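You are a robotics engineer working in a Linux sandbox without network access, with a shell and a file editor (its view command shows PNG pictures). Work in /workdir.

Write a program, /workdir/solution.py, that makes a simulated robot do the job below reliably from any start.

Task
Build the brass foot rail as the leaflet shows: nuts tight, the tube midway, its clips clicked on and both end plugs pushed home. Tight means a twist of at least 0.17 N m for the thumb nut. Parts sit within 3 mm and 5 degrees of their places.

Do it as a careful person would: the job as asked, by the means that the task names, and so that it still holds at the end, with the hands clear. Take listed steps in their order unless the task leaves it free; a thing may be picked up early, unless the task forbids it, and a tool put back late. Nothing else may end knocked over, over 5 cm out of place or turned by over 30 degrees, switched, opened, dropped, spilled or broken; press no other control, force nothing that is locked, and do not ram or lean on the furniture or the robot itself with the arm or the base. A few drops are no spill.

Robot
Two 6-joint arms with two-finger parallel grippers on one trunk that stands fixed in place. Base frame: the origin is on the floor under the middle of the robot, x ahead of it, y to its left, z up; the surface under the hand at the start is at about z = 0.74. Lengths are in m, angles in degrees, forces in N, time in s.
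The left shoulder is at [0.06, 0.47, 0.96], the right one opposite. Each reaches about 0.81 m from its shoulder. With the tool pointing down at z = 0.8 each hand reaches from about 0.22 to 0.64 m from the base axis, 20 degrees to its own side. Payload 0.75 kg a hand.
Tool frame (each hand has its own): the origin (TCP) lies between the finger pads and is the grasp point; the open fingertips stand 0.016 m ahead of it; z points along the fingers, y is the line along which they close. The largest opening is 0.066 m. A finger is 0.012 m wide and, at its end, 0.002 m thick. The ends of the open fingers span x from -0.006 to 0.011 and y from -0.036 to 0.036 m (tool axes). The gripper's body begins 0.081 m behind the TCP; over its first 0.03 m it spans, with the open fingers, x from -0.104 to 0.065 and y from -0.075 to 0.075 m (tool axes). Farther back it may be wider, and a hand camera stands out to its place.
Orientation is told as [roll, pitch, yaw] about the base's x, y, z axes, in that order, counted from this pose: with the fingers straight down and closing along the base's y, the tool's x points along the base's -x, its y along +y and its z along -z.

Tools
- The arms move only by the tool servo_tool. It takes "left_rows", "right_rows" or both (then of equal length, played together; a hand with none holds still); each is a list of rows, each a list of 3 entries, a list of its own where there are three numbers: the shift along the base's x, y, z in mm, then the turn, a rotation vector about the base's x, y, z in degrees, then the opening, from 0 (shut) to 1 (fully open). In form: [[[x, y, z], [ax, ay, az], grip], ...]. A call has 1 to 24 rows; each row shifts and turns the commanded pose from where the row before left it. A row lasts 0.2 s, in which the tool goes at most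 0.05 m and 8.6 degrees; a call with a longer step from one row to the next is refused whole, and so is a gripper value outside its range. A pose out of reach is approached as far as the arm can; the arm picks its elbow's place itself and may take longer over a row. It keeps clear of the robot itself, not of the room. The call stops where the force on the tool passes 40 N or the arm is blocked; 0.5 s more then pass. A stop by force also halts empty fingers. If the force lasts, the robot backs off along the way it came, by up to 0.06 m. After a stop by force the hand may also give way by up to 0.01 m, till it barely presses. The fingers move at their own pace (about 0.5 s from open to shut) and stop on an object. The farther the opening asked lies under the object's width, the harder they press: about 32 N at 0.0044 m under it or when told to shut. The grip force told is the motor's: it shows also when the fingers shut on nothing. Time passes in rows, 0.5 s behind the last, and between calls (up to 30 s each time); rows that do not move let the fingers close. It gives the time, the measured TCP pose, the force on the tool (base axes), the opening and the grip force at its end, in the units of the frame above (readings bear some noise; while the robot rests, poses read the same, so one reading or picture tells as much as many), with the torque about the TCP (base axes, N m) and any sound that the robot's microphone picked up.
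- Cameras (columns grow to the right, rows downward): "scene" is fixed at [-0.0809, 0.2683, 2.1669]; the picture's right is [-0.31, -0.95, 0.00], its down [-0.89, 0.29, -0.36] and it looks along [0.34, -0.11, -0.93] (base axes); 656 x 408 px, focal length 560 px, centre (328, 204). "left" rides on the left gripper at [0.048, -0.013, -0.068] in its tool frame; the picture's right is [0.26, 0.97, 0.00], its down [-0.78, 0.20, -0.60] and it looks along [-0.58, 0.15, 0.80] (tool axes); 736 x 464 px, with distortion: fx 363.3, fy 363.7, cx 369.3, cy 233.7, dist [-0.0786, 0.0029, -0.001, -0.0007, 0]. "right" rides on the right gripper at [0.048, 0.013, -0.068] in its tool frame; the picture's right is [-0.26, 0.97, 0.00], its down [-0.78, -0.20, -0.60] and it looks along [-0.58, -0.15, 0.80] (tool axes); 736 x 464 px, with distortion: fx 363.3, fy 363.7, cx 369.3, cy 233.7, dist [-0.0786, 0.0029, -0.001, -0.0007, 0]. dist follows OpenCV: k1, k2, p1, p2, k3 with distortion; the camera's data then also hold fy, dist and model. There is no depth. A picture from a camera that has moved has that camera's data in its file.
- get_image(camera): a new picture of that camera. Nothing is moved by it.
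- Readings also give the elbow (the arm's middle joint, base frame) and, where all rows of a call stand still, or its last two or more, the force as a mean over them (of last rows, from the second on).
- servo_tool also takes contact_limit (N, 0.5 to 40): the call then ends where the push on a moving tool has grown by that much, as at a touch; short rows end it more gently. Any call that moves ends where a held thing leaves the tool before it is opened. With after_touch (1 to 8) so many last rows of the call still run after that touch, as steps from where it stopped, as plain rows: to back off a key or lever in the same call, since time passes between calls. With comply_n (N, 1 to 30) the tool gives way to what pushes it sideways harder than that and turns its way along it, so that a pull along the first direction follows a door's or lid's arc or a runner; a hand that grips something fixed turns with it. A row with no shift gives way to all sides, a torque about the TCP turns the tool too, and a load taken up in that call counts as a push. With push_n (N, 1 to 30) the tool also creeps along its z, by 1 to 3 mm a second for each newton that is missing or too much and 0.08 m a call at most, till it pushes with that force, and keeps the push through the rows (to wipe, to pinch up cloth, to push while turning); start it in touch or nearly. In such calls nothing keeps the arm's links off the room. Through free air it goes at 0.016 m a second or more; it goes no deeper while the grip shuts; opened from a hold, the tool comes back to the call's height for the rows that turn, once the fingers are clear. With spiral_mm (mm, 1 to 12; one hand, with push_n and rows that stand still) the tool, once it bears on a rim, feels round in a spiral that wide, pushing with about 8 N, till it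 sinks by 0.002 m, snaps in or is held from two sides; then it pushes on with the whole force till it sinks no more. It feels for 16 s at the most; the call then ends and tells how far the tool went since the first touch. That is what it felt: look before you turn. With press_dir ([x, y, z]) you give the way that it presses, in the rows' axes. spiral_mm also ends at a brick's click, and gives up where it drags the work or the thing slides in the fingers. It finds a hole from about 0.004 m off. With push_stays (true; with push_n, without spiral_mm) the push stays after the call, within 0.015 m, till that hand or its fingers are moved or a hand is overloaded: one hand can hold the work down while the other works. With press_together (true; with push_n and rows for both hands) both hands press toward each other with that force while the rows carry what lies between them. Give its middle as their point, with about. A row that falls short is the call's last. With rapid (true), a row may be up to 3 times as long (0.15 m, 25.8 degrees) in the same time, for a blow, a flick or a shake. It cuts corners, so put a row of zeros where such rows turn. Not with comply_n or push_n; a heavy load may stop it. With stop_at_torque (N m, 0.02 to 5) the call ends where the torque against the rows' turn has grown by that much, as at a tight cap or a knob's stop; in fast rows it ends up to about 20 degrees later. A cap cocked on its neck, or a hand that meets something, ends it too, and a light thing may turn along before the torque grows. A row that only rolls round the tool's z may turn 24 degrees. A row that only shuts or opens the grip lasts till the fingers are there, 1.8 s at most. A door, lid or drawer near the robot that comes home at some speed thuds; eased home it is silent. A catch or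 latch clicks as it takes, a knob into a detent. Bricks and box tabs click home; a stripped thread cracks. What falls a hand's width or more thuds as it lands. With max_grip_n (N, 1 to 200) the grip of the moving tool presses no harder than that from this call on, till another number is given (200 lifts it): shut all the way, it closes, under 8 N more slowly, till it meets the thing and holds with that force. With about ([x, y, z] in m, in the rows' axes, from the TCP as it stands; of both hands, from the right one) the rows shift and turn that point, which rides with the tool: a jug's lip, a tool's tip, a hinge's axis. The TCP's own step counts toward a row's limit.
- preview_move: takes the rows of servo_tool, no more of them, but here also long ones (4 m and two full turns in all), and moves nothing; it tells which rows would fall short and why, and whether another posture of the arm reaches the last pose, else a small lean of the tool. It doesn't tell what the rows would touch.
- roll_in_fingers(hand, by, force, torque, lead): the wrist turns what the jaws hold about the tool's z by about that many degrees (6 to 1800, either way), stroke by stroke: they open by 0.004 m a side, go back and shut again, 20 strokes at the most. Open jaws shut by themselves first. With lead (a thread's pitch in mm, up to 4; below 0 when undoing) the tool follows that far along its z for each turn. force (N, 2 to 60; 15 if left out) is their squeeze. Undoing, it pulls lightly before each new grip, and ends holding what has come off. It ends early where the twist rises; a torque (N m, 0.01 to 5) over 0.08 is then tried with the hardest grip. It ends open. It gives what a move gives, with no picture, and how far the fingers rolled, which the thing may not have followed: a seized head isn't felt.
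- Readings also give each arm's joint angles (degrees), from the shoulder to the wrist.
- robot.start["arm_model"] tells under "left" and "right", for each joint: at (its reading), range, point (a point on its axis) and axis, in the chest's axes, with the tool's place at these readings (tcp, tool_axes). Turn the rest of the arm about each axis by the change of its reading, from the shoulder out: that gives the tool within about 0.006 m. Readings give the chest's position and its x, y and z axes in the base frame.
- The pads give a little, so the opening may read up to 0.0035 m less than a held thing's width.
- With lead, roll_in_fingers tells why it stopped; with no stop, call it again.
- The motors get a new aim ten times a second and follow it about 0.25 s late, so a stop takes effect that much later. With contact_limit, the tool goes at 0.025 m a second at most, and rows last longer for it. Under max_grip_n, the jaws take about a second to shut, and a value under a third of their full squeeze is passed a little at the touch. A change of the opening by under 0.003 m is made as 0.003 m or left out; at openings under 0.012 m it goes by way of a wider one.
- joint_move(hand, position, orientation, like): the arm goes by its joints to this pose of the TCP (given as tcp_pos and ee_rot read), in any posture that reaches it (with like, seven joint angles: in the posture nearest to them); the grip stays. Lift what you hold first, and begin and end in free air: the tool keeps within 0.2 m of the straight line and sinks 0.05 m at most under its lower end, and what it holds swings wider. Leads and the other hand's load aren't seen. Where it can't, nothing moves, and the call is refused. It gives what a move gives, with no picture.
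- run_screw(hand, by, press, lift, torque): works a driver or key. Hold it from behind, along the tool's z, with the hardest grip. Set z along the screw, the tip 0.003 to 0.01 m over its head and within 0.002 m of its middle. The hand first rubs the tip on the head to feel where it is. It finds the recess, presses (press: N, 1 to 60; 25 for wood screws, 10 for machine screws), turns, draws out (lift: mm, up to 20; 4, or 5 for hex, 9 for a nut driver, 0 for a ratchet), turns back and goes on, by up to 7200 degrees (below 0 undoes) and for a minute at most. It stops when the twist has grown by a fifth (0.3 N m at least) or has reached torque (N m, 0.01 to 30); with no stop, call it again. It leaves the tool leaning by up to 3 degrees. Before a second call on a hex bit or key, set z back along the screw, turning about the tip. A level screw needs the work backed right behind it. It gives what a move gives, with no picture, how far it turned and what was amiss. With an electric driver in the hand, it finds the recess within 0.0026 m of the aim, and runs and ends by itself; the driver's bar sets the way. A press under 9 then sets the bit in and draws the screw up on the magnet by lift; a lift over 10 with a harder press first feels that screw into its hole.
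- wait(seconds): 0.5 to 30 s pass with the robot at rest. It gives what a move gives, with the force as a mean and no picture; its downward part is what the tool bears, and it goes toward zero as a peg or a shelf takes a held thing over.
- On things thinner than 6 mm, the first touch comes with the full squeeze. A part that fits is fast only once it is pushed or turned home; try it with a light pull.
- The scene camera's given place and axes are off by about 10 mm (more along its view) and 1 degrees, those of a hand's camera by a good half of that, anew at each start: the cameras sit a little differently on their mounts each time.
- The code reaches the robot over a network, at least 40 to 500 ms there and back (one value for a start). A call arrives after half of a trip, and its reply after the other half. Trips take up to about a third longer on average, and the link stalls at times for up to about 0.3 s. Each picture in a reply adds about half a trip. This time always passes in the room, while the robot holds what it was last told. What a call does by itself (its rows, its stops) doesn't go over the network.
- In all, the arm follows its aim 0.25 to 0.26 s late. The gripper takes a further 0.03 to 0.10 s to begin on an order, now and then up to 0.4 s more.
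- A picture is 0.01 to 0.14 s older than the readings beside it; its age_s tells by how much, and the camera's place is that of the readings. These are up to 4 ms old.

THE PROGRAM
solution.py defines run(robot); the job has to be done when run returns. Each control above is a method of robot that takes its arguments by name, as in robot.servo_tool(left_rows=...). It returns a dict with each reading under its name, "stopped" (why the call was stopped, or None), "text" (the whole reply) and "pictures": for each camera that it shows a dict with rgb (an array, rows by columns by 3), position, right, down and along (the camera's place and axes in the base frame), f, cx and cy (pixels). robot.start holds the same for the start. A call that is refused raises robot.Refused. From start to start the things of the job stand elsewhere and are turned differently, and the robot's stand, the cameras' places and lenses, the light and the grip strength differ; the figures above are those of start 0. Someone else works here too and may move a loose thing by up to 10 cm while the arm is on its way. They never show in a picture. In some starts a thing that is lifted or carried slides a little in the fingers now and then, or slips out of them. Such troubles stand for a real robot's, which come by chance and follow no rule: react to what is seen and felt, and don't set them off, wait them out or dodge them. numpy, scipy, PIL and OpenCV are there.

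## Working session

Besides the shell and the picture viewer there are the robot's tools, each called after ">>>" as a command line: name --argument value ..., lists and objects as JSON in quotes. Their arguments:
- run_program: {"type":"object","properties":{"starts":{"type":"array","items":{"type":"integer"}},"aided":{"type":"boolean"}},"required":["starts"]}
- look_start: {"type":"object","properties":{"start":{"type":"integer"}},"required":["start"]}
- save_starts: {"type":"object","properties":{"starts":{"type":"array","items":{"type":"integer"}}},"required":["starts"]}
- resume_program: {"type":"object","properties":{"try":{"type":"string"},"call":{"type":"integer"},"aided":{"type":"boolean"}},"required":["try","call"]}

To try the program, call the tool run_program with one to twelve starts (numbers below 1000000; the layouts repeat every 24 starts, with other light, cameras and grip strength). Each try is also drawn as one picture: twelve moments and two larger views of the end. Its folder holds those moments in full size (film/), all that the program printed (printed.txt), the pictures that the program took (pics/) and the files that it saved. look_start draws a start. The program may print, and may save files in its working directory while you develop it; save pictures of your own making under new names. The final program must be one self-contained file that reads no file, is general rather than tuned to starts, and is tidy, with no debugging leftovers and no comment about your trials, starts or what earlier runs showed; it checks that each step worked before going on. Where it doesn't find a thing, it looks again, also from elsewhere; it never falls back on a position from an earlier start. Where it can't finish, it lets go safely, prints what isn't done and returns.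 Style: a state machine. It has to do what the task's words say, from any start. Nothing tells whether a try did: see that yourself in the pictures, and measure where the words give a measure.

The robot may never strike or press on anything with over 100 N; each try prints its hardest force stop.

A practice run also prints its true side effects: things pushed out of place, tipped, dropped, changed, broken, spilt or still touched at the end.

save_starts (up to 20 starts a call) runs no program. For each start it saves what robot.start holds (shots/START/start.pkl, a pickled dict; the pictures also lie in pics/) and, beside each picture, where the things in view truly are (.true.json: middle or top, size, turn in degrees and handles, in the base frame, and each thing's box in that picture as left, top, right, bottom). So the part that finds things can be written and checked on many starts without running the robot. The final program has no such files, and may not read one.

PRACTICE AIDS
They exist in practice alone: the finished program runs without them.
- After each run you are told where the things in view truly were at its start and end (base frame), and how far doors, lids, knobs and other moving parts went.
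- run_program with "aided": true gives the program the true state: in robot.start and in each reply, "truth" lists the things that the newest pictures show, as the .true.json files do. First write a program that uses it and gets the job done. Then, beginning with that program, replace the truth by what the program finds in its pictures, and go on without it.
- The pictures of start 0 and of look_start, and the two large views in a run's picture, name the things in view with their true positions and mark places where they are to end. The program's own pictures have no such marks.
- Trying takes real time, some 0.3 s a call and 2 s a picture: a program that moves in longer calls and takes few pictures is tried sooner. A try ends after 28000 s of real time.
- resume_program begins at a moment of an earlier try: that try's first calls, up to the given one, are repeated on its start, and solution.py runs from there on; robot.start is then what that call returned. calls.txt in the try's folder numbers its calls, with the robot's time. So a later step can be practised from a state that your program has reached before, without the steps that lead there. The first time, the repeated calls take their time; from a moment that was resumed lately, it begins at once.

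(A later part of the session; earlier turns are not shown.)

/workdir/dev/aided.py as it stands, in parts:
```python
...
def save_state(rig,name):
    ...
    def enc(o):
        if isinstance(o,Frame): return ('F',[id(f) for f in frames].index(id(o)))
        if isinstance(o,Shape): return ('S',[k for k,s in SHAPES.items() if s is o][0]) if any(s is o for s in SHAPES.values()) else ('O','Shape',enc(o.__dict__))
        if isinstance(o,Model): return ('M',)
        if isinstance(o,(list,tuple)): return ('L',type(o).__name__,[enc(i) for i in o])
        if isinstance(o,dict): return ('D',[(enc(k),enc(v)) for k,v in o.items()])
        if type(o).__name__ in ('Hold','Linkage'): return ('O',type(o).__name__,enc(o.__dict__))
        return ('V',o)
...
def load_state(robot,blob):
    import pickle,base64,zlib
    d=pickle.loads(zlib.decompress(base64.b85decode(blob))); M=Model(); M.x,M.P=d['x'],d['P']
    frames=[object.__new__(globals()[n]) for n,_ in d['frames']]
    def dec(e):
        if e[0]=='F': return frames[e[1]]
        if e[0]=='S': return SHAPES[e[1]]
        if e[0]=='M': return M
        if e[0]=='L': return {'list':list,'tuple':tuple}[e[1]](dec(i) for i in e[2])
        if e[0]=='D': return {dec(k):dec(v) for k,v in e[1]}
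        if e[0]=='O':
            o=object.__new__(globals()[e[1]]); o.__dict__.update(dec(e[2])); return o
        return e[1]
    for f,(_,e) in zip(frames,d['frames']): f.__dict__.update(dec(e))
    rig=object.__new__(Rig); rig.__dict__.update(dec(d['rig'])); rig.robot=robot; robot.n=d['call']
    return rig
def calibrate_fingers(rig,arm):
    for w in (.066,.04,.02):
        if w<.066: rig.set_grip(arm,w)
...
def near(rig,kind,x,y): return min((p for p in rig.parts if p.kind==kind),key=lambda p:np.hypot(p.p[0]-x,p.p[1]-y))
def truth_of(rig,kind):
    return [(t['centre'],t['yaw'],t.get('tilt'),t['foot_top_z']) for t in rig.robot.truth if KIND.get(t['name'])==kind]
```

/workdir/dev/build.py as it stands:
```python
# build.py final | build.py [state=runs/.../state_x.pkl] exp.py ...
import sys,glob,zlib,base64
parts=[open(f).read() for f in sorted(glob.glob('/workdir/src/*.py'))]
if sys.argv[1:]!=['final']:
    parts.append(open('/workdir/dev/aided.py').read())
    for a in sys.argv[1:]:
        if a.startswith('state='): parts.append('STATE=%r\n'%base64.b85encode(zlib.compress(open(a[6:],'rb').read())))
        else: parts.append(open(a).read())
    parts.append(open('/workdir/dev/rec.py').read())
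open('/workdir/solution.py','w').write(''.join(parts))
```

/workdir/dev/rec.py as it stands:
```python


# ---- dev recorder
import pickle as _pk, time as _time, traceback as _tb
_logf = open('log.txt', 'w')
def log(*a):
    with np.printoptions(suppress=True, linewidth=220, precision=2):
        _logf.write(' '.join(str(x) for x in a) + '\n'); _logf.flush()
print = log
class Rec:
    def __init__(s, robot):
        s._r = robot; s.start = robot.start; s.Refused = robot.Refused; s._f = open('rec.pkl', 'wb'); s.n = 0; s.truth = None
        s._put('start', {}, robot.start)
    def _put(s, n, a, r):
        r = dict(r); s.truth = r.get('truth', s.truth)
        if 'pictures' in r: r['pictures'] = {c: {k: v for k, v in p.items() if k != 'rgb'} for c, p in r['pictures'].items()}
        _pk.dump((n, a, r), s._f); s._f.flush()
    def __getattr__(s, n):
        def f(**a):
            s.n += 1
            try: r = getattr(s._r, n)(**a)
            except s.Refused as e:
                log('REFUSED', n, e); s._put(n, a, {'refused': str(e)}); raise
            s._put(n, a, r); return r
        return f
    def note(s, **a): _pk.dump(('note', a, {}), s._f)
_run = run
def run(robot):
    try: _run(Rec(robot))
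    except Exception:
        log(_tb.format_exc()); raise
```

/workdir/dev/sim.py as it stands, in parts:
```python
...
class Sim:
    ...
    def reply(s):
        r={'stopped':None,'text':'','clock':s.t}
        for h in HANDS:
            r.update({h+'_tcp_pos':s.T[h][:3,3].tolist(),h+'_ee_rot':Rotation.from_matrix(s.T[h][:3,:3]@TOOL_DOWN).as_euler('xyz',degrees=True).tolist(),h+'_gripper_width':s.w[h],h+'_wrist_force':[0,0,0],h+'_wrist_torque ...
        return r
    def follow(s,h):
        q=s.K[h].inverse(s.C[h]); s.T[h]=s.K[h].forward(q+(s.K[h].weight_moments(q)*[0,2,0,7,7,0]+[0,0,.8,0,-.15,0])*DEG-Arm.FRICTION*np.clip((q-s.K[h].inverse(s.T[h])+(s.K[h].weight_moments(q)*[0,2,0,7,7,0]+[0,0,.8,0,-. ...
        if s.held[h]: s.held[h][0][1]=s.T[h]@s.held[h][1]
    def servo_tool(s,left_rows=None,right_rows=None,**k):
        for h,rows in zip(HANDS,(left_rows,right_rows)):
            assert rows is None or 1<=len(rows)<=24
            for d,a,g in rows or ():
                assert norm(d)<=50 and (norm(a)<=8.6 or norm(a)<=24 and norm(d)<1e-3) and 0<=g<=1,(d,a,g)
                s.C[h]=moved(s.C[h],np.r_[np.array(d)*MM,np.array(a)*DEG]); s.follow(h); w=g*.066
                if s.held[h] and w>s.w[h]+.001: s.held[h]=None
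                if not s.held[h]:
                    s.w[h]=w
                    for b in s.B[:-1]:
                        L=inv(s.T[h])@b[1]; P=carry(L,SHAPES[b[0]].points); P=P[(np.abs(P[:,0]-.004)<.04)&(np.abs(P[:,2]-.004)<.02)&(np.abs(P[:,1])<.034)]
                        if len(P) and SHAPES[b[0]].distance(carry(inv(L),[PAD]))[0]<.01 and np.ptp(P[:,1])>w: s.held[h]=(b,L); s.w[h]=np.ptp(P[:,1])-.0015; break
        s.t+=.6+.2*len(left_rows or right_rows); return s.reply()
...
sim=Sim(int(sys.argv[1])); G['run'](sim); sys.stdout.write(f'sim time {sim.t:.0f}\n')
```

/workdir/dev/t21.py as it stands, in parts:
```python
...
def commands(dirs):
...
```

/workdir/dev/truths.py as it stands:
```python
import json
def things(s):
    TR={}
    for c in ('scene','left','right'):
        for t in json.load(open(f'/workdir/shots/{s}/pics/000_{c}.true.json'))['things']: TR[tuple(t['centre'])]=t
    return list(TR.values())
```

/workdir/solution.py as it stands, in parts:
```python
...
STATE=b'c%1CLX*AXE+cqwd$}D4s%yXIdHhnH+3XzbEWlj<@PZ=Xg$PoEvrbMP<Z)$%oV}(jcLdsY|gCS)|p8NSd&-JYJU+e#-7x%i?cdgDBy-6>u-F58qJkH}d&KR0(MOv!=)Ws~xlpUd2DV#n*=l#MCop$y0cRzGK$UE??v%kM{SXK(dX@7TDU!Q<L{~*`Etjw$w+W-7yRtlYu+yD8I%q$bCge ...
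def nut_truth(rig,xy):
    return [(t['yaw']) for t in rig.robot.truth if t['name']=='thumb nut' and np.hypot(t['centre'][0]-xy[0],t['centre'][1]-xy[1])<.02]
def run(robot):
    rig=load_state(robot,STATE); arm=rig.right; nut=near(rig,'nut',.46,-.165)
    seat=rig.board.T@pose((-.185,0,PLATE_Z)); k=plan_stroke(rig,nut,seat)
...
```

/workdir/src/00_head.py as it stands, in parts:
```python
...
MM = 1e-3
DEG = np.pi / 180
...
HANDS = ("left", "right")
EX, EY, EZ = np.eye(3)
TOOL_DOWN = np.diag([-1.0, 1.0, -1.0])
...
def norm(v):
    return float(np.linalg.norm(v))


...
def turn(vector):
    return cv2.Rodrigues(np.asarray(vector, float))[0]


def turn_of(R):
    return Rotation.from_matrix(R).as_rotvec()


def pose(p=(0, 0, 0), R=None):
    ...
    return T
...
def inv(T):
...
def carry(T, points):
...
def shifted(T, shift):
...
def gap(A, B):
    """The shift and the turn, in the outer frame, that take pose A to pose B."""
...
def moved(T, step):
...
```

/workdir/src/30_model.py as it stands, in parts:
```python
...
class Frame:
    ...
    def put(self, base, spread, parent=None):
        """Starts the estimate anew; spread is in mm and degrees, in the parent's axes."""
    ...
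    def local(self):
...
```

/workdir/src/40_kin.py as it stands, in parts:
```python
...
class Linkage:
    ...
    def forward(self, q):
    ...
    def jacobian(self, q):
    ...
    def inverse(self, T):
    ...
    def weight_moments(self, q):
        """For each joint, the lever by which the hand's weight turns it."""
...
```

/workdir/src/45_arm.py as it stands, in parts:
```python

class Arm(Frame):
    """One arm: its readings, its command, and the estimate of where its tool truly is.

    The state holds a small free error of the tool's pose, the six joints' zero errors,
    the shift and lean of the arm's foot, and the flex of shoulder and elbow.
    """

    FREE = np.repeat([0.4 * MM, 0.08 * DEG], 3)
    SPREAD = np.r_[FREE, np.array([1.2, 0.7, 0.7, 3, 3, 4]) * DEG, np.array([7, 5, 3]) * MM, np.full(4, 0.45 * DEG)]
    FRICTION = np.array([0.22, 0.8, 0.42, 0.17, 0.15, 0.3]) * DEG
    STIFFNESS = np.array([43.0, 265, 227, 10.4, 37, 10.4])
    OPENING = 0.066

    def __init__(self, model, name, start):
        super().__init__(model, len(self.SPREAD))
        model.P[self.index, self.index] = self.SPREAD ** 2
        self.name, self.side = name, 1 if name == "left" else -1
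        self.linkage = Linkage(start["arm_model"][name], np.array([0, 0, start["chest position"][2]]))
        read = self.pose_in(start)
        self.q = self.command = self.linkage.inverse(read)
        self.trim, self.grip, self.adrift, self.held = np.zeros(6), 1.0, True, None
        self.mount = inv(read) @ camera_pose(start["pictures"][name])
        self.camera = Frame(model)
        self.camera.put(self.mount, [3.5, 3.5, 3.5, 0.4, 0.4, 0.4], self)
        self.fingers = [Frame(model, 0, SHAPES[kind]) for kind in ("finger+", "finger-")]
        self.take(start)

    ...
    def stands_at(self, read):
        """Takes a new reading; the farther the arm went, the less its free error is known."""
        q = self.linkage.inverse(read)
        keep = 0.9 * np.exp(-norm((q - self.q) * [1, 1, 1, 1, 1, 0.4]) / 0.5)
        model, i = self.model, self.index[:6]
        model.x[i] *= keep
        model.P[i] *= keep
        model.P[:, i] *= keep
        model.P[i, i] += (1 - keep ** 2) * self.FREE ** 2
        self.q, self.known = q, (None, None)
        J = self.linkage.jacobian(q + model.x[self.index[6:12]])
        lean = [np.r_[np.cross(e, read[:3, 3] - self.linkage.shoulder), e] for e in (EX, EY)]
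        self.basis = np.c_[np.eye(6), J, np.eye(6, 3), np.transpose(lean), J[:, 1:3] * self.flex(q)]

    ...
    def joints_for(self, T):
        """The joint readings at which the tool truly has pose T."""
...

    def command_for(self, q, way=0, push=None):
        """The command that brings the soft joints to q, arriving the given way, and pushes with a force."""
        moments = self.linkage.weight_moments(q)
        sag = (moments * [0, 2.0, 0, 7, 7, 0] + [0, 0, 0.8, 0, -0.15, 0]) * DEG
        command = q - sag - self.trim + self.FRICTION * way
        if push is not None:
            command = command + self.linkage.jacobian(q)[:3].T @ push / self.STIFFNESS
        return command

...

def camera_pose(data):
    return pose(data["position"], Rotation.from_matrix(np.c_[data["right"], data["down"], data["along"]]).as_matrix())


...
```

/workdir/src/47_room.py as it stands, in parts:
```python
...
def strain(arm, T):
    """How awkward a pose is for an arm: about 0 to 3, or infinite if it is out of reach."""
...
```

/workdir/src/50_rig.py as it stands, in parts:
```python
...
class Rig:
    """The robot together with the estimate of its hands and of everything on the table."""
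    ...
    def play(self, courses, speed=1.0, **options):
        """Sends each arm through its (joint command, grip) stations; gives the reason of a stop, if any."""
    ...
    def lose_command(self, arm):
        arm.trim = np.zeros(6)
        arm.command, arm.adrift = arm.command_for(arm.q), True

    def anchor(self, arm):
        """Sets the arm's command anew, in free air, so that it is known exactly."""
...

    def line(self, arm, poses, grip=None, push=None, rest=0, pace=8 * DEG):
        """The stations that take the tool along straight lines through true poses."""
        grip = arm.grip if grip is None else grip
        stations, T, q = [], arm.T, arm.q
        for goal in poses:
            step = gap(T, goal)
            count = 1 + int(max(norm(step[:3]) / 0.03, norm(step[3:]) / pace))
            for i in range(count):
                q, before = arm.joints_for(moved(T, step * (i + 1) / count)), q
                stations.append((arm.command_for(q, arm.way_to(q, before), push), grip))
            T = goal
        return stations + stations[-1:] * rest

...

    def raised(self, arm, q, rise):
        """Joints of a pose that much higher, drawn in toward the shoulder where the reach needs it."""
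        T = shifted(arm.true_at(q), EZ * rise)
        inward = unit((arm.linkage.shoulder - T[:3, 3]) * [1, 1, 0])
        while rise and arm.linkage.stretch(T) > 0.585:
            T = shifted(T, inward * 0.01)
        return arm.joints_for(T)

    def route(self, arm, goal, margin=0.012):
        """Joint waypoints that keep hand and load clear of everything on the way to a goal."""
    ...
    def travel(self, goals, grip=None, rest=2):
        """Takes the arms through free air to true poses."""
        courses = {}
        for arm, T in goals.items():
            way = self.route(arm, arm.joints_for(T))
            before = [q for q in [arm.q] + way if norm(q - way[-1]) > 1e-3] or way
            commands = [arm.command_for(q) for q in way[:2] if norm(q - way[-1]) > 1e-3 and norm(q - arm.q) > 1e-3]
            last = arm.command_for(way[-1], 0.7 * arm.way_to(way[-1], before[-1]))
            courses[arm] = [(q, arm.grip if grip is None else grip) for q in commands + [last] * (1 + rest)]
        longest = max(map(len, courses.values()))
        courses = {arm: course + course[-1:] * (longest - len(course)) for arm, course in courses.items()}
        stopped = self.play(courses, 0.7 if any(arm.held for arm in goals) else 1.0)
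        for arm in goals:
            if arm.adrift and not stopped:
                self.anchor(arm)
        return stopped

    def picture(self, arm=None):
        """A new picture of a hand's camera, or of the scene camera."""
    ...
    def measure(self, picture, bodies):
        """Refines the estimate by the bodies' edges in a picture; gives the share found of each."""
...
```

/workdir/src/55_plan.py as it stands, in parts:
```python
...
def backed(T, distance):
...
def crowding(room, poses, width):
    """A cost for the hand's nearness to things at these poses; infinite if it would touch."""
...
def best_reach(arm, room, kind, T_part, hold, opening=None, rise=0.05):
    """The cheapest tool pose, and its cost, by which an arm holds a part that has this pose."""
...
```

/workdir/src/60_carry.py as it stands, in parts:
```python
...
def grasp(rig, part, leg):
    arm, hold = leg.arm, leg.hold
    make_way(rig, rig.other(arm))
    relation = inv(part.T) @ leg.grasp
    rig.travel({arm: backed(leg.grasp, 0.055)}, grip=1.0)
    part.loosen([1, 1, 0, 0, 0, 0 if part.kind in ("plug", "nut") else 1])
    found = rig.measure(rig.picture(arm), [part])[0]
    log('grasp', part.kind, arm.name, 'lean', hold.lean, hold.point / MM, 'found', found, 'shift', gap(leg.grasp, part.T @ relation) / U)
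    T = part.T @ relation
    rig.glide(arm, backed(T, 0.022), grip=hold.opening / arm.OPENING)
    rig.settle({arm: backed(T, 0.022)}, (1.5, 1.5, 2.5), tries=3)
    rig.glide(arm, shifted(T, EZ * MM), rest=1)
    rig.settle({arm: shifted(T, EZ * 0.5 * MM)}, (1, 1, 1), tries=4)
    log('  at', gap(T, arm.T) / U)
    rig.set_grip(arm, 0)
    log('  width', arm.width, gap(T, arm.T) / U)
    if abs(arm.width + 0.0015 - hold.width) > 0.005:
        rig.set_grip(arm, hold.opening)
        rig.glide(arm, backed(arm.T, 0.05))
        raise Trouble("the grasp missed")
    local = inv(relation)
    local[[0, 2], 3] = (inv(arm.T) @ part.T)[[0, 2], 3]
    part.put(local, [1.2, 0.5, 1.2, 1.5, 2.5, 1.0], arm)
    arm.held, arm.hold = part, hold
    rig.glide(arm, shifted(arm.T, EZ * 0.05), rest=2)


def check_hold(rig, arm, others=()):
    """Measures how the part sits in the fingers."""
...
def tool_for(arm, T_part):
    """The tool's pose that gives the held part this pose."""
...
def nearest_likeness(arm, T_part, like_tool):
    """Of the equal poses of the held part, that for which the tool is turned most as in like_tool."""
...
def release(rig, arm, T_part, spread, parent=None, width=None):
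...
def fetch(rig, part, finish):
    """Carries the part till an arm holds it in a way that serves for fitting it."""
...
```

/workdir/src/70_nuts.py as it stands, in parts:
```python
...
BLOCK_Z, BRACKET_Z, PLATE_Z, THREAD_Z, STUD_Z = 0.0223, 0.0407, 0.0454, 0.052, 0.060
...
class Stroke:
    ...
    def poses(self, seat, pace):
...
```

```bash
cd /workdir; cat > dev/t22.py <<'EOF'
exec(open('dev/t21.py').read().split("if __name__")[0])
D=commands([[('runs/011_start9',30),('runs/012_start9',162),('runs/013_start9',190)]])
D2=commands([[('runs/010_start9',999)],[('runs/009_start9',999)]])
print(len(D),len(D2))
def way(e):
    c=e['cmd']; # last command direction of each joint with reversal size
    out=np.zeros(6)
    for j in range(6):
        d=np.diff(c[:,j]); d=d[np.abs(d)>1e-5]
        if len(d)==0: continue
        s=np.sign(d[-1]); k=len(d)
        while k>0 and np.sign(d[k-1])==s: k-=1
        run=abs(d[k:].sum())/DEG; fr=[.24,.8,.48,.17,.15,.3][j]
        if k==0 and (e['q']-e['q0'])[j]*s>.15*DEG or run>2*fr+.5: out[j]=s
    return out
for name,DD in (('A',D),('B',D2)):
  for h in HANDS:
    for j in range(6):
        X=[];y=[]
        for e in DD:
            w=way(e)
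            if e['h']==h and w[j] and (e['gf']<5) and e['z']>.80:
                X.append([1,e['mom'][j]-[0,.47,.28,0,0,0][j],-w[j]]); y.append((e['q']-e['cmd'][-1])[j]/DEG)
        if len(y)>5:
            X=np.array(X);y=np.array(y); th=np.linalg.lstsq(X,y,rcond=1e-6)[0]; print(name,h,j,len(y),th,'res %.2f'%(y-X@th).std(),'momrange',X[:,1].min().round(2),X[:,1].max().round(2))
EOF
python3 dev/t22.py
```

```text
146 101
A left 0 11 [-0.09  0.    0.26] res 0.22 momrange 0.0 0.0
A left 1 15 [1.08 4.09 0.8 ] res 0.21 momrange -0.27 0.05
A left 2 15 [0.47 2.79 0.45] res 0.31 momrange -0.08 0.02
A left 3 11 [ 0.07 10.63  0.01] res 0.08 momrange -0.02 0.01
A left 4 15 [0.01 7.07 0.01] res 0.20 momrange -0.03 -0.0
A left 5 13 [0.12 0.   0.29] res 0.22 momrange -0.0 0.0
A right 0 14 [0.08 0.   0.3 ] res 0.20 momrange 0.0 0.0
A right 1 15 [0.95 4.06 0.83] res 0.17 momrange -0.27 0.11
A right 2 15 [ 0.74 -2.41  0.52] res 0.46 momrange -0.08 0.02
A right 3 11 [ 0.02 -4.92  0.18] res 0.12 momrange -0.01 0.01
A right 4 15 [-0.05  9.7   0.11] res 0.35 momrange -0.03 0.02
A right 5 12 [-0.08  0.    0.41] res 0.29 momrange -0.0 0.0
B left 0 6 [-0.16  0.    0.1 ] res 0.14 momrange 0.0 0.0
B left 2 12 [ 0.59 50.2   0.18] res 0.21 momrange -0.01 0.01
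B left 4 11 [-0.37 -6.86  0.07] res 0.29 momrange -0.02 0.0
```

```bash
cd /workdir; cat > dev/t23.py <<'EOF'
exec(open('dev/t22.py').read().split("for name,DD")[0])
for j in (2,4):
  for e in D:
    w=way(e)
    if w[j] and e['gf']<5 and e['z']>.8: print(j,e['n'],e['h'][0],'q',e['q']/DEG,'way',w,'e',(e['q']-e['cmd'][-1])/DEG)
  break
EOF
python3 dev/t23.py
```

```text
146 101
2 3 l q [-10.01   0.91 102.52  -2.5   91.16  -9.54] way [ 1. -1.  1. -1.  1.  1.] e [-0.44  1.09 -0.12  0.16  0.03 -0.32]
2 3 r q [ 10.08   0.95 103.28   2.54  90.35   9.67] way [-1. -1.  1.  1.  1. -1.] e [ 0.51  1.11  0.64 -0.11 -0.77  0.45]
2 17 l q [-36.46  44.47  51.66  -5.91  92.19 -35.85] way [-1.  1. -1. -1.  1. -1.] e [ 0.02  0.22  1.27  0.18 -0.05  0.46]
2 19 l q [-44.86  55.    34.4   10.6  111.04  33.42] way [-1.  1. -1.  1.  1.  1.] e [ 0.26  0.25  1.24 -0.21 -0.45 -0.46]
2 21 l q [-45.5   45.37  54.32  11.68  85.76 -99.71] way [-1. -1.  1.  1. -1. -1.] e [ 0.27  1.96  0.16 -0.03  0.09  0.42]
2 23 l q [ -8.77 -16.96 108.59   1.78  90.38 -21.76] way [ 1. -1.  1. -1.  1.  1.] e [ 0.13  1.08 -0.26  0.1  -0.06  0.03]
2 24 r q [39.48 50.72 41.25  6.65 95.9  39.23] way [ 1.  1. -1.  1.  1.  1.] e [-0.28  0.04  2.23  0.07 -0.85 -0.88]
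2 26 r q [ 46.65  54.16  35.64  -5.24 107.96 -24.85] way [ 1.  1. -1. -1.  1. -1.] e [-0.28  0.53  0.96  0.05 -0.09  0.31]
2 28 r q [ 47.46  49.96  45.91  -6.61  86.83 107.72] way [ 1. -1.  1. -1. -1.  1.] e [-0.31  2.24 -0.14  0.27  0.22 -0.48]
2 30 r q [  7.51 -19.   109.41   2.62  88.35  27.26] way [-1. -1.  1.  1.  1. -1.] e [ 0.28  0.83 -0.6  -0.11  0.45  0.53]
2 31 l q [-32.85  31.27 102.14   1.68  48.69  64.99] way [-1.  1. -1.  0. -1.  1.] e [ 0.09 -0.18  1.27 -0.19 -0.25 -0.47]
2 42 l q [-54.78  51.96  63.99   1.72  67.23  42.18] way [ 0. -1. -1.  0.  1.  0.] e [ 0.01  2.07  0.76 -0.16  0.11  0.06]
2 44 l q [ -9.34 -17.42 108.61   2.04  90.71 -21.82] way [ 1. -1.  1.  1.  1. -1.] e [-0.79  0.67 -0.15  0.14  0.14  0.04]
2 45 r q [ 60.16  69.7   29.63   2.72  79.46 149.26] way [ 1.  1. -1.  0. -1.  1.] e [ 0.2   0.46  1.28  0.12 -0.26 -0.14]
2 71 r q [ 42.9   58.03  48.48   2.07  73.27 -47.21] way [ 0. -1. -1.  0.  1.  0.] e [ 0.11  2.02  1.19 -0.19  0.1   0.09]
2 73 r q [  7.62 -19.11 109.97   2.5   87.87  26.86] way [-1. -1.  1.  1.  1.  1.] e [ 0.7   0.49 -0.01 -0.16 -0.04 -0.09]
2 74 l q [ -7.36  27.38 108.84   1.6   46.27   0.14] way [ 1.  1. -1. -1. -1.  1.] e [-0.16  0.28  0.19 -0.07  0.2   0.18]
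2 100 l q [-38.96  52.36  59.13   2.8   71.67  57.84] way [ 0. -1. -1.  0.  1.  1.] e [ 0.29  2.26  0.51 -0.13  0.16  0.11]
2 102 l q [ -9.14 -17.79 109.55   1.96  89.54 -21.26] way [ 1. -1.  1. -1.  1. -1.] e [-0.43  0.42  0.4   0.11 -0.39  0.45]
2 103 r q [ 9.21 55.45 55.12  3.22 56.96 -3.99] way [ 1.  1. -1.  1. -1. -1.] e [-0.26  0.5   0.97 -0.22  0.24  0.6 ]
2 125 r q [44.02 44.7  64.3  -5.33 62.64 47.51] way [ 1. -1. -1.  1.  1.  0.] e [-0.3   2.1   0.77 -0.06  0.33  0.31]
2 127 r q [33.37 36.04 93.82  4.39 72.49  1.8 ] way [-1. -1.  1.  1.  1. -1.] e [ 0.06  1.43  0.29 -0.02 -0.31 -0.23]
2 141 r q [ 71.33  60.88  46.75 -22.98  65.11 -99.7 ] way [ 1. -1.  1.  0.  1.  0.] e [-0.14  1.87  1.14 -0.13 -0.71  0.25]
2 143 r q [ 10.09 -16.73 108.27   1.1   86.63  21.63] way [-1. -1.  1.  1.  1.  1.] e [ 0.57  0.65  0.28 -0.34 -0.07 -0.37]
2 144 r q [  7.08 -19.92 110.75   2.16  87.22  26.29] way [-1. -1.  1.  1.  1.  1.] e [ 0.14  0.64  0.16 -0.3  -0.35 -0.78]
2 145 l q [-54.5   50.24  63.54   1.78  68.38 -46.78] way [-1.  1. -1. -1. -1. -1.] e [ 0.22  0.45  1.04 -0.    0.02  0.43]
2 147 l q [-54.53  53.44  64.79   2.07  63.73 -47.38] way [ 0.  1.  1.  1. -1. -1.] e [ 0.05  0.36  0.17 -0.06 -0.1   0.63]
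2 161 l q [-38.27  49.68  56.23   2.35  76.73 -31.03] way [ 0. -1. -1.  0.  1.  0.] e [ 0.19  2.16  0.64  0.09  0.17 -0.06]
2 163 l q [ -9.3  -17.43 109.19   1.82  89.61 -21.62] way [ 1. -1.  1. -1.  1.  1.] e [-0.45  0.8   0.09  0.06 -0.32 -0.23]
2 172 r q [51.83 56.62 54.73  2.55 67.17 46.19] way [ 1.  1.  1.  0. -1.  1.] e [-0.35  0.52  0.19 -0.05  0.22 -0.66]
```

```bash
cd /workdir; python3 - <<'EOF'
import re
s=open('src/45_arm.py').read()
s=s.replace('''class Arm(Frame):''','''class Lag:
    """Learns how far each soft joint stays off its command: a drifting offset, the weight's sag, and friction."""

    USUAL = np.array([[0, 1.0, 0.62, 0, 0, 0], [0, 4.0, 0, 7, 7, 0], [0.25, 0.8, 0.48, 0.12, 0.1, 0.35]]).T * DEG
    SPREAD = np.array([[0.03, 0.2, 0.2, 0.1, 0.1, 0.1], [0, 0.7, 0, 2, 2, 0], [0.07, 0.2, 0.12, 0.05, 0.05, 0.1]]).T * DEG
    NOISE = np.array([0.09, 0.11, 0.15, 0.2, 0.2, 0.25]) * DEG
    DRIFT = np.array([0.03, 0.15, 0.15, 0.1, 0.12, 0.05]) * DEG

    def __init__(self):
        self.x, self.P = self.USUAL.copy(), np.array([np.diag(spread ** 2) for spread in self.SPREAD])

    @staticmethod
    def features(moments, way):
        return np.c_[np.ones(6), moments - [0, 0.47, 0.28, 0, 0, 0], -way * np.ones(6)]

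    def expected(self, moments, way):
        return (self.features(moments, way) * self.x).sum(1)

    def drift(self, share):
        self.P[:, 0, 0] = np.minimum(self.P[:, 0, 0] + share * self.DRIFT ** 2, (2 * self.DRIFT) ** 2)

    def learn(self, moments, went, lag):
        """Takes in the lag after a move by which the joints went so far."""
        beyond = lag - self.expected(moments, 0)
        way = np.where(np.abs(went) > 0.12 * DEG, np.sign(went), -np.sign(beyond) * (np.abs(beyond) > self.x[:, 2]))
        noise = self.NOISE * (1 + min(norm(went) / 0.3, 1.5))
        for j, (f, miss) in enumerate(zip(self.features(moments, way), lag - self.expected(moments, way))):
            total = f @ self.P[j] @ f + noise[j] ** 2
            if way[j] and miss ** 2 < 25 * total:
                gain = self.P[j] @ f / total
                self.x[j] += gain * miss
                self.P[j] -= np.outer(gain, gain) * total


class Arm(Frame):''')
s=s.replace('''    FRICTION = np.array([0.22, 0.8, 0.42, 0.17, 0.15, 0.3]) * DEG
''','')
s=s.replace("self.trim, self.grip, self.adrift, self.held = np.zeros(6), 1.0, True, None","self.lag, self.grip, self.adrift, self.held, self.weight = Lag(), 1.0, True, None, 0.0")
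s=s.replace('''        self.q, self.known = q, (None, None)
''','''        self.lag.drift(min(norm(q - self.q) / 0.4, 1))
        self.q, self.known = q, (None, None)
''')
a=s.index("    def command_for"); b=s.index("def camera_pose")
s=s[:a]+'''    def give(self, q, push=None):
        """How far the joints give under the load in the hand and a push."""
        force = EZ * self.weight + (0 if push is None else push)
        return self.linkage.jacobian(q)[:3].T @ force / self.STIFFNESS

    def command_for(self, q, way=0, push=None):
        """The command that brings the soft joints to q, arriving the given way, and pushes with a force."""
        return q - self.lag.expected(self.linkage.weight_moments(q), way) + self.give(q, push)

    def way_to(self, q, since=None):
        return np.clip((q - (self.q if since is None else since)) / (0.08 * DEG), -1, 1)

    def learn(self, since):
        self.lag.learn(self.linkage.weight_moments(self.q), self.q - since, self.q - self.command + self.give(self.q))


'''+s[b:]
open('src/45_arm.py','w').write(s)

s=open('src/50_rig.py').read()
s=s.replace('''        arm.trim = np.zeros(6)
''','')
a=s.index("    def line(self"); b=s.index("    def raised")
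s=s[:a]+'''    def lines(self, ways, grip=None, pushes=None, rest=0, pace=8 * DEG):
        """For each arm, the stations that take its tool along straight lines through true poses."""
        legs = {arm: [(A, gap(A, B)) for A, B in zip([arm.T] + way, way)] for arm, way in ways.items()}
        counts = [1 + int(max(max(norm(step[:3]) / 0.03, norm(step[3:]) / pace) for _, step in together))
                  for together in zip(*legs.values())]
        courses = {}
        for arm in ways:
            push = pushes.get(arm) if pushes else None
            qs = [arm.q] + [arm.joints_for(moved(A, step * (i + 1) / count))
                            for (A, step), count in zip(legs[arm], counts) for i in range(count)]
            commands = [arm.command_for(q, arm.way_to(q, before), push) for before, q in zip(qs, qs[1:])]
            if push is None:
                commands.insert(0, arm.command_for(arm.q, arm.way_to(qs[1])))
            courses[arm] = [(q, arm.grip if grip is None else grip) for q in commands + commands[-1:] * rest]
        return courses

    def glide_all(self, goals, grip=None, pushes=None, rest=1, speed=0.5):
        """Takes the tools straight to true poses: through free air, or pushing on what they meet."""
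        before = {arm: arm.q for arm in goals}
        stopped = self.play(self.lines({arm: [T] for arm, T in goals.items()}, grip, pushes, rest), speed)
        if rest and not pushes and not stopped:
            for arm in goals:
                arm.learn(before[arm])
        return stopped

    def glide(self, arm, T, grip=None, push=None, rest=1, speed=0.5):
        return self.glide_all({arm: T}, grip, None if push is None else {arm: push}, rest, speed)

    def set_grip(self, arms, width, **options):
        arms = [arms] if isinstance(arms, Arm) else arms
        self.play({arm: [(arm.command, min(1.0, width / arm.OPENING))] * 2 for arm in arms}, **options)

    def settle(self, goals, slack=(0.7, 0.7, 1.5), point=(0, 0, 0), tries=6, turn_slack=0.7):
        """Corrects the commands till a point on each tool is truly where its goal pose puts it."""
        for attempt in range(tries + 1):
            courses, before = {}, {arm: arm.q for arm in goals}
            for arm, T in goals.items():
                miss = np.abs(carry(T, point) - carry(arm.T, point))
                if (miss < np.array(slack) * MM).all() and norm(gap(arm.T, T)[3:]) < turn_slack * DEG:
                    continue
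                q = arm.joints_for(T)
                needed = np.abs(q - arm.q) > np.array([0.04, 0.08, 0.07, 0.12, 0.12, 0.2]) * DEG
                command = np.where(needed, arm.command_for(q, np.sign(q - arm.q)), arm.command)
                detour = command - np.eye(6)[1] * np.sign(command[1] - arm.command_for(q)[1]) * 0.6 * DEG
                courses[arm] = [(detour, arm.grip), (command, arm.grip), (command, arm.grip)]
            if not courses:
                return True
            if attempt == tries or self.play(courses):
                return False
            for arm in courses:
                if norm(gap(arm.T, goals[arm])[:3]) > 8 * MM:
                    return False
                arm.learn(before[arm])

'''+s[b:]
s=s.replace('''        courses = {}
        for arm, T in goals.items():
            way = self.route(arm, arm.joints_for(T))
            before = [q for q in [arm.q] + way if norm(q - way[-1]) > 1e-3] or way
''','''        courses, since = {}, {}
        for arm, T in goals.items():
            way = self.route(arm, arm.joints_for(T))
            before = [q for q in [arm.q] + way if norm(q - way[-1]) > 1e-3] or way
            since[arm] = before[-1]
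''')
s=s.replace("arm.command_for(way[-1], 0.7 * arm.way_to(way[-1], before[-1]))","arm.command_for(way[-1], 0.8 * arm.way_to(way[-1], before[-1]))")
s=s.replace('''            if arm.adrift and not stopped:
                self.anchor(arm)
''','''            if arm.adrift and not stopped:
                self.anchor(arm)
            elif rest and not stopped:
                arm.learn(np.where(np.abs(arm.q - since[arm]) > 2 * DEG, since[arm], arm.q))
''')
open('src/50_rig.py','w').write(s)

s=open('dev/aided.py').read()
s=s.replace("('Hold','Linkage')","('Hold','Linkage','Lag')")
s=s.replace("rig.robot=robot; robot.n=d['call']\n","rig.robot=robot; robot.n=d['call']\n    for a in rig.arms:\n        if not hasattr(a,'lag'): a.lag=Lag(); a.weight=0.0\n")
open('dev/aided.py','w').write(s)
EOF
cat > dev/e6.py <<'EOF'
def say(rig): return [l for l in rig.reply['text'].split('\n') if not l.startswith(('left','right','chest','clock'))]
def lag(a): return (a.q-a.command-a.lag.expected(a.linkage.weight_moments(a.q),0))[:5]/DEG
def tube_grasps(rig,tube,seat):
    room=rig.room(tube); out={}
    for arm in rig.arms:
        best=np.inf,None
        for roll in range(0,51,10):
            for lean in (0,10,20,30):
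                R=turn(-EY*roll*DEG)@turn(EZ*-arm.side*90*DEG)@TOOL_DOWN@turn(-EY*lean*DEG)
                Ts=[pose(carry(B,(0,0,.019))+EY*arm.side*.188-R@[.0032,0,.005],R) for B in (tube.T,seat)]
                c=sum(strain(arm,T)+strain(arm,shifted(T,EZ*.035)) for T in Ts)+(roll/45)**2+(lean/30)**2
                if c<best[0]: c+=crowding(room,Ts,.056)
                if c<best[0]: best=c,Ts[0],roll,lean
        out[arm]=best[1]; log(arm.name,best[0],best[2:])
    return out
def run(robot):
    rig=load_state(robot,STATE); L,R=rig.arms
    for p in rig.parts:
        if p.parent is rig.board: p.base[2,3]+=.0023; rig.model.x[p.index[2]]=0
    tube=near(rig,'tube',0,0); seat=lambda: rig.board.T@pose((0,0,BRACKET_Z+.052-.019))
    brs=[near(rig,'bracket',.46,a.side*.135) for a in rig.arms]
    G=tube_grasps(rig,tube,seat()); rel={a:inv(tube.T)@G[a] for a in G}
    rig.travel({a:backed(G[a],.06) for a in G},grip=1.0)
    for a in G: log('see',rig.measure(rig.picture(a),[tube]),tube.p/MM)
    log(truth_of(rig,'tube'))
    G={a:tube.T@rel[a] for a in G}
    rig.glide_all({a:backed(G[a],.03) for a in G},grip=.9); log(rig.settle({a:backed(G[a],.03) for a in G},(1.5,1.5,2.5),tries=3))
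    rig.glide_all(G); log('at',[gap(G[a],a.T)/U for a in G]); log(rig.settle(G,(1,1,1.2),tries=3))
    rig.set_grip(rig.arms,0); log('w',L.width,R.width,[gap(G[a],a.T)/U for a in G])
    G={a:a.T for a in G}; P0=tube.T
    up=lambda d: {a:shifted(G[a],d) for a in G}
    rig.glide_all(up(EZ*.03),pushes={a:0*EZ for a in G}); log('lift',[(gap(G[a],a.T)/U,lag(a),a.force) for a in G],say(rig))
    rig.glide_all(up(EZ*.02),pushes={a:0*EZ for a in G}); log('down',[(gap(G[a],a.T)/U,lag(a),a.force) for a in G])
    for a in G:
        J=a.give(a.q,EZ)-a.give(a.q); a.weight=max(0,-float(((a.q-a.command_for(a.q)*0-a.command)-a.lag.expected(a.linkage.weight_moments(a.q),np.array([0,1,0,0,0,0])))[1]/J[1])); log('weight',a.weight)
    d=seat()[:3,3]-P0[:3,3]
    rig.glide_all(up(EZ*(d[2]+.035))); log('up',[gap(G[a],a.T)/U for a in G],d/MM)
    rig.glide_all(up(d+EZ*.03),rest=2); log('over',[gap(up(d+EZ*.03)[a],a.T)/U for a in G])
    went=np.mean([a.p-G[a][:3,3] for a in G],0); tube.put(shifted(P0,went),[2,2,2,.4,0,.4])
    for a,b in zip(rig.arms,brs): log('see',rig.measure(rig.picture(a),[tube,b,rig.board]),gap(seat(),tube.T)/U,truth_of(rig,'tube'))
    fix=lambda a: carry(seat(),(a.side*.188,0,.019))-carry(tube.T,(a.side*.188*np.sign(tube.T[1,0]),0,.019))
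    G={a:shifted(a.T,fix(a)) for a in G}
    rig.glide_all(up(EZ*.012)); log(rig.settle(up(EZ*.012),(1,.8,2),tries=4,turn_slack=2),[gap(G[a],a.T)/U for a in G])
    for a in G: a.weight/=2
    rig.glide_all(G,pushes={a:-EZ for a in G},speed=.2); log('in',[(gap(G[a],a.T)/U,a.force) for a in G],say(rig))
    for a in G: a.weight=0
    rig.set_grip(rig.arms,.056); rig.glide_all({a:backed(a.T,.05) for a in G},rest=2)
    tube.put(inv(rig.board.T)@seat(),[2,.5,1,.0,.1,.1],rig.board)
    for a,b in zip(rig.arms,brs): log('see',rig.measure(rig.picture(a),[tube,b,rig.board]),gap(seat(),tube.T)/U,truth_of(rig,'tube'))
    log(truth_of(rig,'bracket'),rig.board.p); log([a.lag.x.T/DEG for a in G])
    save_state(rig,'t')
EOF
python3 dev/build.py state=runs/012_start9/state_e.pkl dev/e6.py; python3 dev/sim.py 9 2>&1 | tail -5; cat /tmp/sim/log.txt | head -30
```

```text
                                                                ~~~~~~~~^^^
  File "/workdir/dev/sim.py", line 21, in follow
    q=s.K[h].inverse(s.C[h]); s.T[h]=s.K[h].forward(q+(s.K[h].weight_moments(q)*[0,2,0,7,7,0]+[0,0,.8,0,-.15,0])*DEG-Arm.FRICTION*np.clip((q-s.K[h].inverse(s.T[h])+(s.K[h].weight_moments(q)*[0,2,0,7,7,0]+[0,0,.8,0,-.15,0])*DEG)/Arm.FRICTION,-1,1))
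                                                                                                                     ^^^^^^^^^^^^
AttributeError: type object 'Arm' has no attribute 'FRICTION'
left 0.09534924610603616 (0, 0)
right 0.06546656989571424 (0, 0)
Traceback (most recent call last):
  File "/workdir/solution.py", line 1539, in run
    try: _run(Rec(robot))
         ~~~~^^^^^^^^^^^^
  File "/workdir/solution.py", line 1482, in run
    rig.travel({a:backed(G[a],.06) for a in G},grip=1.0)
    ~~~~~~~~~~^^^^^^^^^^^^^^^^^^^^^^^^^^^^^^^^^^^^^^^^^^
  File "/workdir/solution.py", line 1093, in travel
    stopped = self.play(courses, 0.7 if any(arm.held for arm in goals) else 1.0)
  File "/workdir/solution.py", line 979, in play
    stopped = self.take(self.robot.servo_tool(**part, **options))["stopped"]
                        ~~~~~~~~~~~~~~~~~~~~~^^^^^^^^^^^^^^^^^^^
  File "/workdir/solution.py", line 1531, in f
    try: r = getattr(s._r, n)(**a)
             ~~~~~~~~~~~~~~~~^^^^^
  File "/workdir/dev/sim.py", line 28, in servo_tool
    s.C[h]=moved(s.C[h],np.r_[np.array(d)*MM,np.array(a)*DEG]); s.follow(h); w=g*.066
                                                                ~~~~~~~~^^^
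  File "/workdir/dev/sim.py", line 21, in follow
    q=s.K[h].inverse(s.C[h]); s.T[h]=s.K[h].forward(q+(s.K[h].weight_moments(q)*[0,2,0,7,7,0]+[0,0,.8,0,-.15,0])*DEG-Arm.FRICTION*np.clip((q-s.K[h].inverse(s.T[h])+(s.K[h].weight_moments(q)*[0,2,0,7,7,0]+[0,0,.8,0,-.15,0])*DEG)/Arm.FRICTION,-1,1))
                                                                                                                     ^^^^^^^^^^^^
AttributeError: type object 'Arm' has no attribute 'FRICTION'
```

```bash
cd /workdir; python3 - <<'EOF'
s=open('dev/sim.py').read()
a=s.index("        q=s.K[h].inverse(s.C[h]); s.T[h]"); b=s.index("        if s.held[h]: s.held[h][0][1]")
s=s[:a]+"        q=s.K[h].inverse(s.C[h]); c=q+Lag().expected(s.K[h].weight_moments(q),0); f=Lag.USUAL[:,2]; s.T[h]=s.K[h].forward(np.clip(s.K[h].inverse(s.T[h]),c-f,c+f))\n"+s[b:]
s=s.replace("norm(a)<=8.6 or","norm(a)<=(25.8 if k.get('rapid') else 8.6) or")
open('dev/sim.py','w').write(s)
EOF
python3 dev/sim.py 9 2>&1 | tail -5; cat /tmp/sim/log.txt | cut -c1-200 | head -30
```

```text
sim time 64
left 0.09534924610603616 (0, 0)
right 0.06546656989571424 (0, 0)
see [0.09797816774555762] [279.95  19.76 752.  ]
see [0.0016623330726561025] [279.99  19.78 752.  ]
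[([0.28, 0.02, 0.771], 180.0, 90, [0.752, 0.79])]
False
at [array([-95.17,  24.37, 116.87,   1.27,   0.78,   7.55]), array([ 41.92, 243.18, -51.21,  -3.31,  -5.17,  19.47])]
False
w 0.0 0.0 [array([-94.31,  24.98, 116.86,   1.42,   0.52,   7.25]), array([ 41.2 , 242.5 , -51.25,  -3.43,  -4.94,  18.74])]
lift [(array([-95.63,  28.43, 144.63,   2.84,   0.84,   6.91]), array([-18.04, -14.91,  -7.91,  -1.14,  27.1 ]), array([0, 0, 0])), (array([-28.13,  16.81,  -2.53,  -2.82,  -3.86,  20.1 ]), array([ 4.
down [(array([-99.65,  32.97, 133.38,   2.59,   1.68,   7.05]), array([-18.33, -18.44,  -7.09,  -2.08,  27.33]), array([0, 0, 0])), (array([-32.09,  15.79, -13.39,  -3.25,  -3.72,  20.39]), array([ 5.
weight 0
weight 57.75041289077608
up [array([-96.27,  29.81, 214.95,   1.85,   1.02,   7.07]), array([ -5.24,  49.68, 112.5 ,   5.29, -14.07,  19.58])] [179.97  -0.25  61.73]
over [array([-96.08,  31.37, 114.6 ,   2.54,   0.5 ,   7.16]), array([-90.22,   7.26,  19.64,   3.09, -16.04,  19.71])]
see [0.010175811506945636, 0.01752662975223053, 0.18925919720100237] [ -94.1    19.31   96.91   -0.01   -0.05 -179.44] [([0.28, 0.02, 0.771], 180.0, 90, [0.752, 0.79])]
see [0.0, 0.0, 0.027330513950291624] [ -94.02   19.34   96.98   -0.01   -0.03 -179.41] [([0.28, 0.02, 0.771], 180.0, 90, [0.752, 0.79])]
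False [array([-97.93,  31.59, 122.92,   2.88,   1.05,   7.08]), array([-22.49,  52.65, 107.61,  -2.26, -29.12,  17.96])]
in [(array([-96.52,  29.24, 115.45,   2.01,   0.53,   7.22]), array([0, 0, 0])), (array([-50.49,  41.71,  33.81,  -4.48, -17.58,  18.95]), array([0, 0, 0]))] ['']
see [0.001558389717046678, 0.0002792677509666388, 0.05538848413441489] [ 0.01 -0.    0.04  0.   -0.   -0.  ] [([0.28, 0.02, 0.771], 180.0, 90, [0.752, 0.79])]
see [0.0, 0.0, 0.050263134781991965] [ 0.01 -0.    0.04  0.   -0.   -0.  ] [([0.28, 0.02, 0.771], 180.0, 90, [0.752, 0.79])]
[([0.635, -0.364, 0.766], 103.0, 0, [0.74, 0.792]), ([0.306, -0.294, 0.766], 120.0, 0, [0.74, 0.792])] [0.46 0.02 0.74]
[array([[ 0.  ,  0.7 ,  0.19, -0.2 ,  0.  ,  0.  ],
       [ 0.  ,  4.4 ,  0.  ,  6.87,  7.  ,  0.  ],
       [ 0.25,  0.93,  0.41,  0.1 ,  0.1 ,  0.35]]), array([[ 0.  ,  0.08,  1.73, -0.41,  0.  ,  0.  ],
       [ 0.  ,  3.23,  0.  ,  5.22,  7.  ,  0.  ],
       [ 0.25,  0.39,  0.39,  0.09,  0.1 ,  0.35]])]
SAVED t call 187
```

>>> resume_program --try "012_start9" --call 162 --aided true

```text
start 9: the program ran to its end; ended at 264 s after 23 calls; force stops 0; side effects: none; picture: runs/018_start9/film.png
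truly, at the start (base frame, m): oak block middle [0.392, 0.429, 0.749], turned 0.0 degrees; rail bracket middle [0.635, -0.364, 0.766], turned 103.0 degrees; oak block middle [0.372, 0.273, 0.749], turned -91.0 degrees; rail bracket middle [0.306, -0.294, 0.766], turned 120.0 degrees; brass tube middle [0.28, 0.02, 0.771], turned 180.0 degrees; end plug middle [0.499, -0.29, 0.762], turned -101.0 degrees; end plug middle [0.315, -0.42, 0.762], turned -88.0 degrees; thumb nut middle [0.229, 0.016, 0.746], turned -89.0 degrees; thumb nut middle [0.333, -0.052, 0.746], turned 180.0 degrees; thumb nut middle [0.386, -0.043, 0.746], turned -55.0 degrees; thumb nut middle [0.527, -0.344, 0.746], turned -105.0 degrees; saddle clip middle [0.449, 0.285, 0.757], turned -25.0 degrees; saddle clip middle [0.562, 0.336, 0.757], turned 148.0 degrees; leaflet middle [0.689, 0.015, 0.873], turned -94.0 degrees
truly, at the end (base frame, m): oak block middle [0.46, 0.155, 0.771], turned -90.0 degrees; rail bracket middle [0.459, -0.116, 0.807], turned 90.0 degrees; oak block middle [0.459, -0.116, 0.771], turned 90.0 degrees; rail bracket middle [0.46, 0.155, 0.807], turned -90.0 degrees; brass tube middle [0.46, 0.018, 0.832], turned -174.0 degrees; end plug middle [0.499, -0.29, 0.762], turned -101.0 degrees; end plug middle [0.315, -0.42, 0.762], turned -88.0 degrees; thumb nut middle [0.229, 0.016, 0.746], turned -89.0 degrees; thumb nut middle [0.333, -0.052, 0.746], turned 180.0 degrees; thumb nut middle [0.386, -0.043, 0.746], turned -55.0 degrees; thumb nut middle [0.527, -0.344, 0.746], turned -105.0 degrees; saddle clip middle [0.449, 0.285, 0.757], turned -25.0 degrees; saddle clip middle [0.562, 0.336, 0.757], turned 148.0 degrees; leaflet middle [0.689, 0.015, 0.873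], turned -94.0 degrees
```

```bash
cd /workdir; d=$(ls -d runs/* | tail -1); echo $d; cat $d/log.txt
```

```text
runs/018_start9
left 0.09534924610603616 (0, 0)
right 0.06546656989571424 (0, 0)
see [0.6959597282887188] [280.03  19.25 751.99]
see [0.7533450484682398] [280.06  19.4  751.97]
[([0.28, 0.02, 0.771], 180.0, 90, [0.752, 0.79])]
True
at [array([-0.46,  0.11, -1.24,  0.08,  0.13, -0.14]), array([-0.39,  0.31, -0.75, -0.24, -0.08,  0.26])]
True
w 0.0375 0.0365 [array([-0.52, -0.28,  0.29, -0.22,  0.06, -0.14]), array([-0.64, -0.19, -1.89, -0.04,  0.03,  0.17])]
lift [(array([-0.47,  0.23, 28.66,  0.12,  0.07, -0.1 ]), array([-0.02,  0.93,  0.38,  0.03, -0.16]), array([-0.1, -0.9, -8.6])), (array([-0.45,  0.05, 27.52, -0.28,  0.19, -0.02]), array([ 0.12,  1.09,  0.36,  0.03, -0.06]), array([-0.1, -1. , -8.3]))] []
down [(array([ 0.79,  0.32, 18.09, -0.07, -0.15, -0.16]), array([-0.16, -0.48, -0.24,  0.15, -0.44]), array([-0.5, -3.1,  1.2])), (array([-0.55,  0.29, 19.57,  0.45,  0.04, -0.16]), array([ 0.14, -0.73, -0.21,  0.41, -0.46]), array([0. , 3.5, 0.5]))]
weight 3.4274297357474923
weight 0
up [array([ 0.21,  0.96, 96.93, -0.  , -0.23, -0.01]), array([-0.08,  0.5 , 95.18,  0.05, -0.02, -0.13])] [179.72   0.19  61.76]
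over [array([ 0.61, -0.55,  0.76,  0.04, -0.18, -0.26]), array([-0.66, -1.67,  0.89, -0.02,  0.23, -0.18])]
see [0.3514538742271863, 0.28053693737693797, 0.7554314432092559] [ -0.38  -0.29  30.96   0.01  -0.07 179.79] [([0.46, 0.019, 0.864], 138.0, 90, [0.845, 0.883])]
see [0.3444635570030989, 0.5687248456492071, 0.7033551428117176] [ -0.31  -0.54  30.52   0.01  -0.22 179.81] [([0.46, 0.019, 0.864], 143.0, 90, [0.845, 0.883])]
True [array([ 0.2 , -0.01, 11.98, -0.11, -0.02,  0.05]), array([-0.81,  0.76, 12.8 , -0.03,  0.04,  0.1 ])]
in [(array([-0.7 , -1.5 ,  0.85, -0.04, -0.33, -0.01]), array([ 0.5, -0.5,  1.5])), (array([-1.07, -0.74, -1.75, -0.  , -0.04,  0.17]), array([2.3, 2.3, 3.5]))] []
see [0.5276406025293887, 0.4599999538281089, 0.4659281514400318] [-0.13 -0.92 -0.    0.02 -0.   -0.09] [([0.46, 0.018, 0.832], -174.0, 90, [0.813, 0.851])]
see [0.4443486065064728, 0.458630218692373, 0.5931535577792578] [-0.23 -1.34 -0.4   0.01 -0.   -0.13] [([0.46, 0.018, 0.832], -174.0, 90, [0.813, 0.851])]
[([0.459, -0.116, 0.807], 90.0, 0, [0.781, 0.833]), ([0.46, 0.155, 0.807], -90.0, 0, [0.781, 0.833])] [0.46 0.02 0.74]
[array([[ 0.07,  1.2 ,  0.31, -0.01,  0.15,  0.22],
       [ 0.  ,  4.05,  0.  ,  6.98,  6.9 ,  0.  ],
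       [ 0.42,  0.7 ,  0.4 ,  0.09,  0.07,  0.29]]), array([[ 0.17,  1.11,  0.75, -0.07, -0.05,  0.04],
       [ 0.  ,  3.49,  0.  ,  7.01,  6.98,  0.  ],
       [ 0.21,  0.66,  0.53,  0.11,  0.08,  0.37]])]
SAVED t call 185
```

```bash
cd /workdir
sed -i 's/rig.glide(arm, shifted(T, EZ \* MM), rest=1)/rig.glide(arm, shifted(T, EZ * 0.5 * MM))/' src/60_carry.py
cat > dev/e7.py <<'EOF'
def say(rig): return [l for l in rig.reply['text'].split('\n') if l and not l.startswith(('left','right','chest','clock'))]
def clip_on(rig,clip,br,tag):
    tube=near(rig,'tube',0,0)
    goal=lambda h: br.T@pose((0,0,.052-.0097+h))
    room=rig.room(clip,tube,br)
    finish=lambda arm,hold: best_reach(arm,room,'clip',goal(0),hold)[0]+hold.cost
    arm=fetch(rig,clip,finish)
    planned=best_reach(arm,room,'clip',goal(0),arm.hold)[1]
    like=inv(goal(0))@nearest_likeness(arm,goal(0),planned)
    at=lambda h: tool_for(arm,goal(h)@like)
    err=lambda: gap(goal(0)@like,clip.T)/U
    rig.travel({arm:at(.045)}); check_hold(rig,arm,[br,tube,rig.board])
    rig.glide(arm,at(.02),rest=2); check_hold(rig,arm,[br,tube,rig.board]); log('local',clip.local[:3,3]/MM,turn_of(clip.local[:3,:3]@TOOL_DOWN)/DEG,truth_of(rig,'clip'))
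    ok=rig.settle({arm:at(.013)},(.5,.5,1.5),point=clip.local[:3,3]); log('settled',ok,err(),arm.force)
    save_state(rig,tag)
    for h,f in ((.008,0),(.004,0),(0,0),(0,3),(0,6),(0,10),(0,14),(0,18),(0,22),(0,26)):
        rig.glide(arm,at(h),push=-EZ*f,speed=.15,rest=2); log('down',h,f,err(),arm.force,arm.width,say(rig))
        if f in (3,14,26): rig.picture(arm); log(truth_of(rig,'clip'))
    rig.glide(arm,arm.T,push=0*EZ)
    check_hold(rig,arm,[br,tube]); log(err())
    release(rig,arm,goal(0)@like,[.5,.5,2,1,1,1],rig.board)
    rig.glide(arm,backed(arm.T,.05),rest=2); log('seen',rig.measure(rig.picture(arm),[clip,br,tube]),err(),truth_of(rig,'clip'))
def run(robot):
    rig=load_state(robot,STATE); L,R=rig.arms
    clip_on(rig,near(rig,'clip',.449,.285),near(rig,'bracket',.46,.155),'u'); save_state(rig,'v')
EOF
python3 dev/build.py state=runs/018_start9/state_t.pkl dev/e7.py; python3 dev/sim.py 9 2>&1 | tail -3
```

```text
  File "/workdir/solution.py", line 1338, in fetch
    raise Trouble(f"no way to take the {part.kind}")
<run_path>.Trouble: no way to take the clip
```

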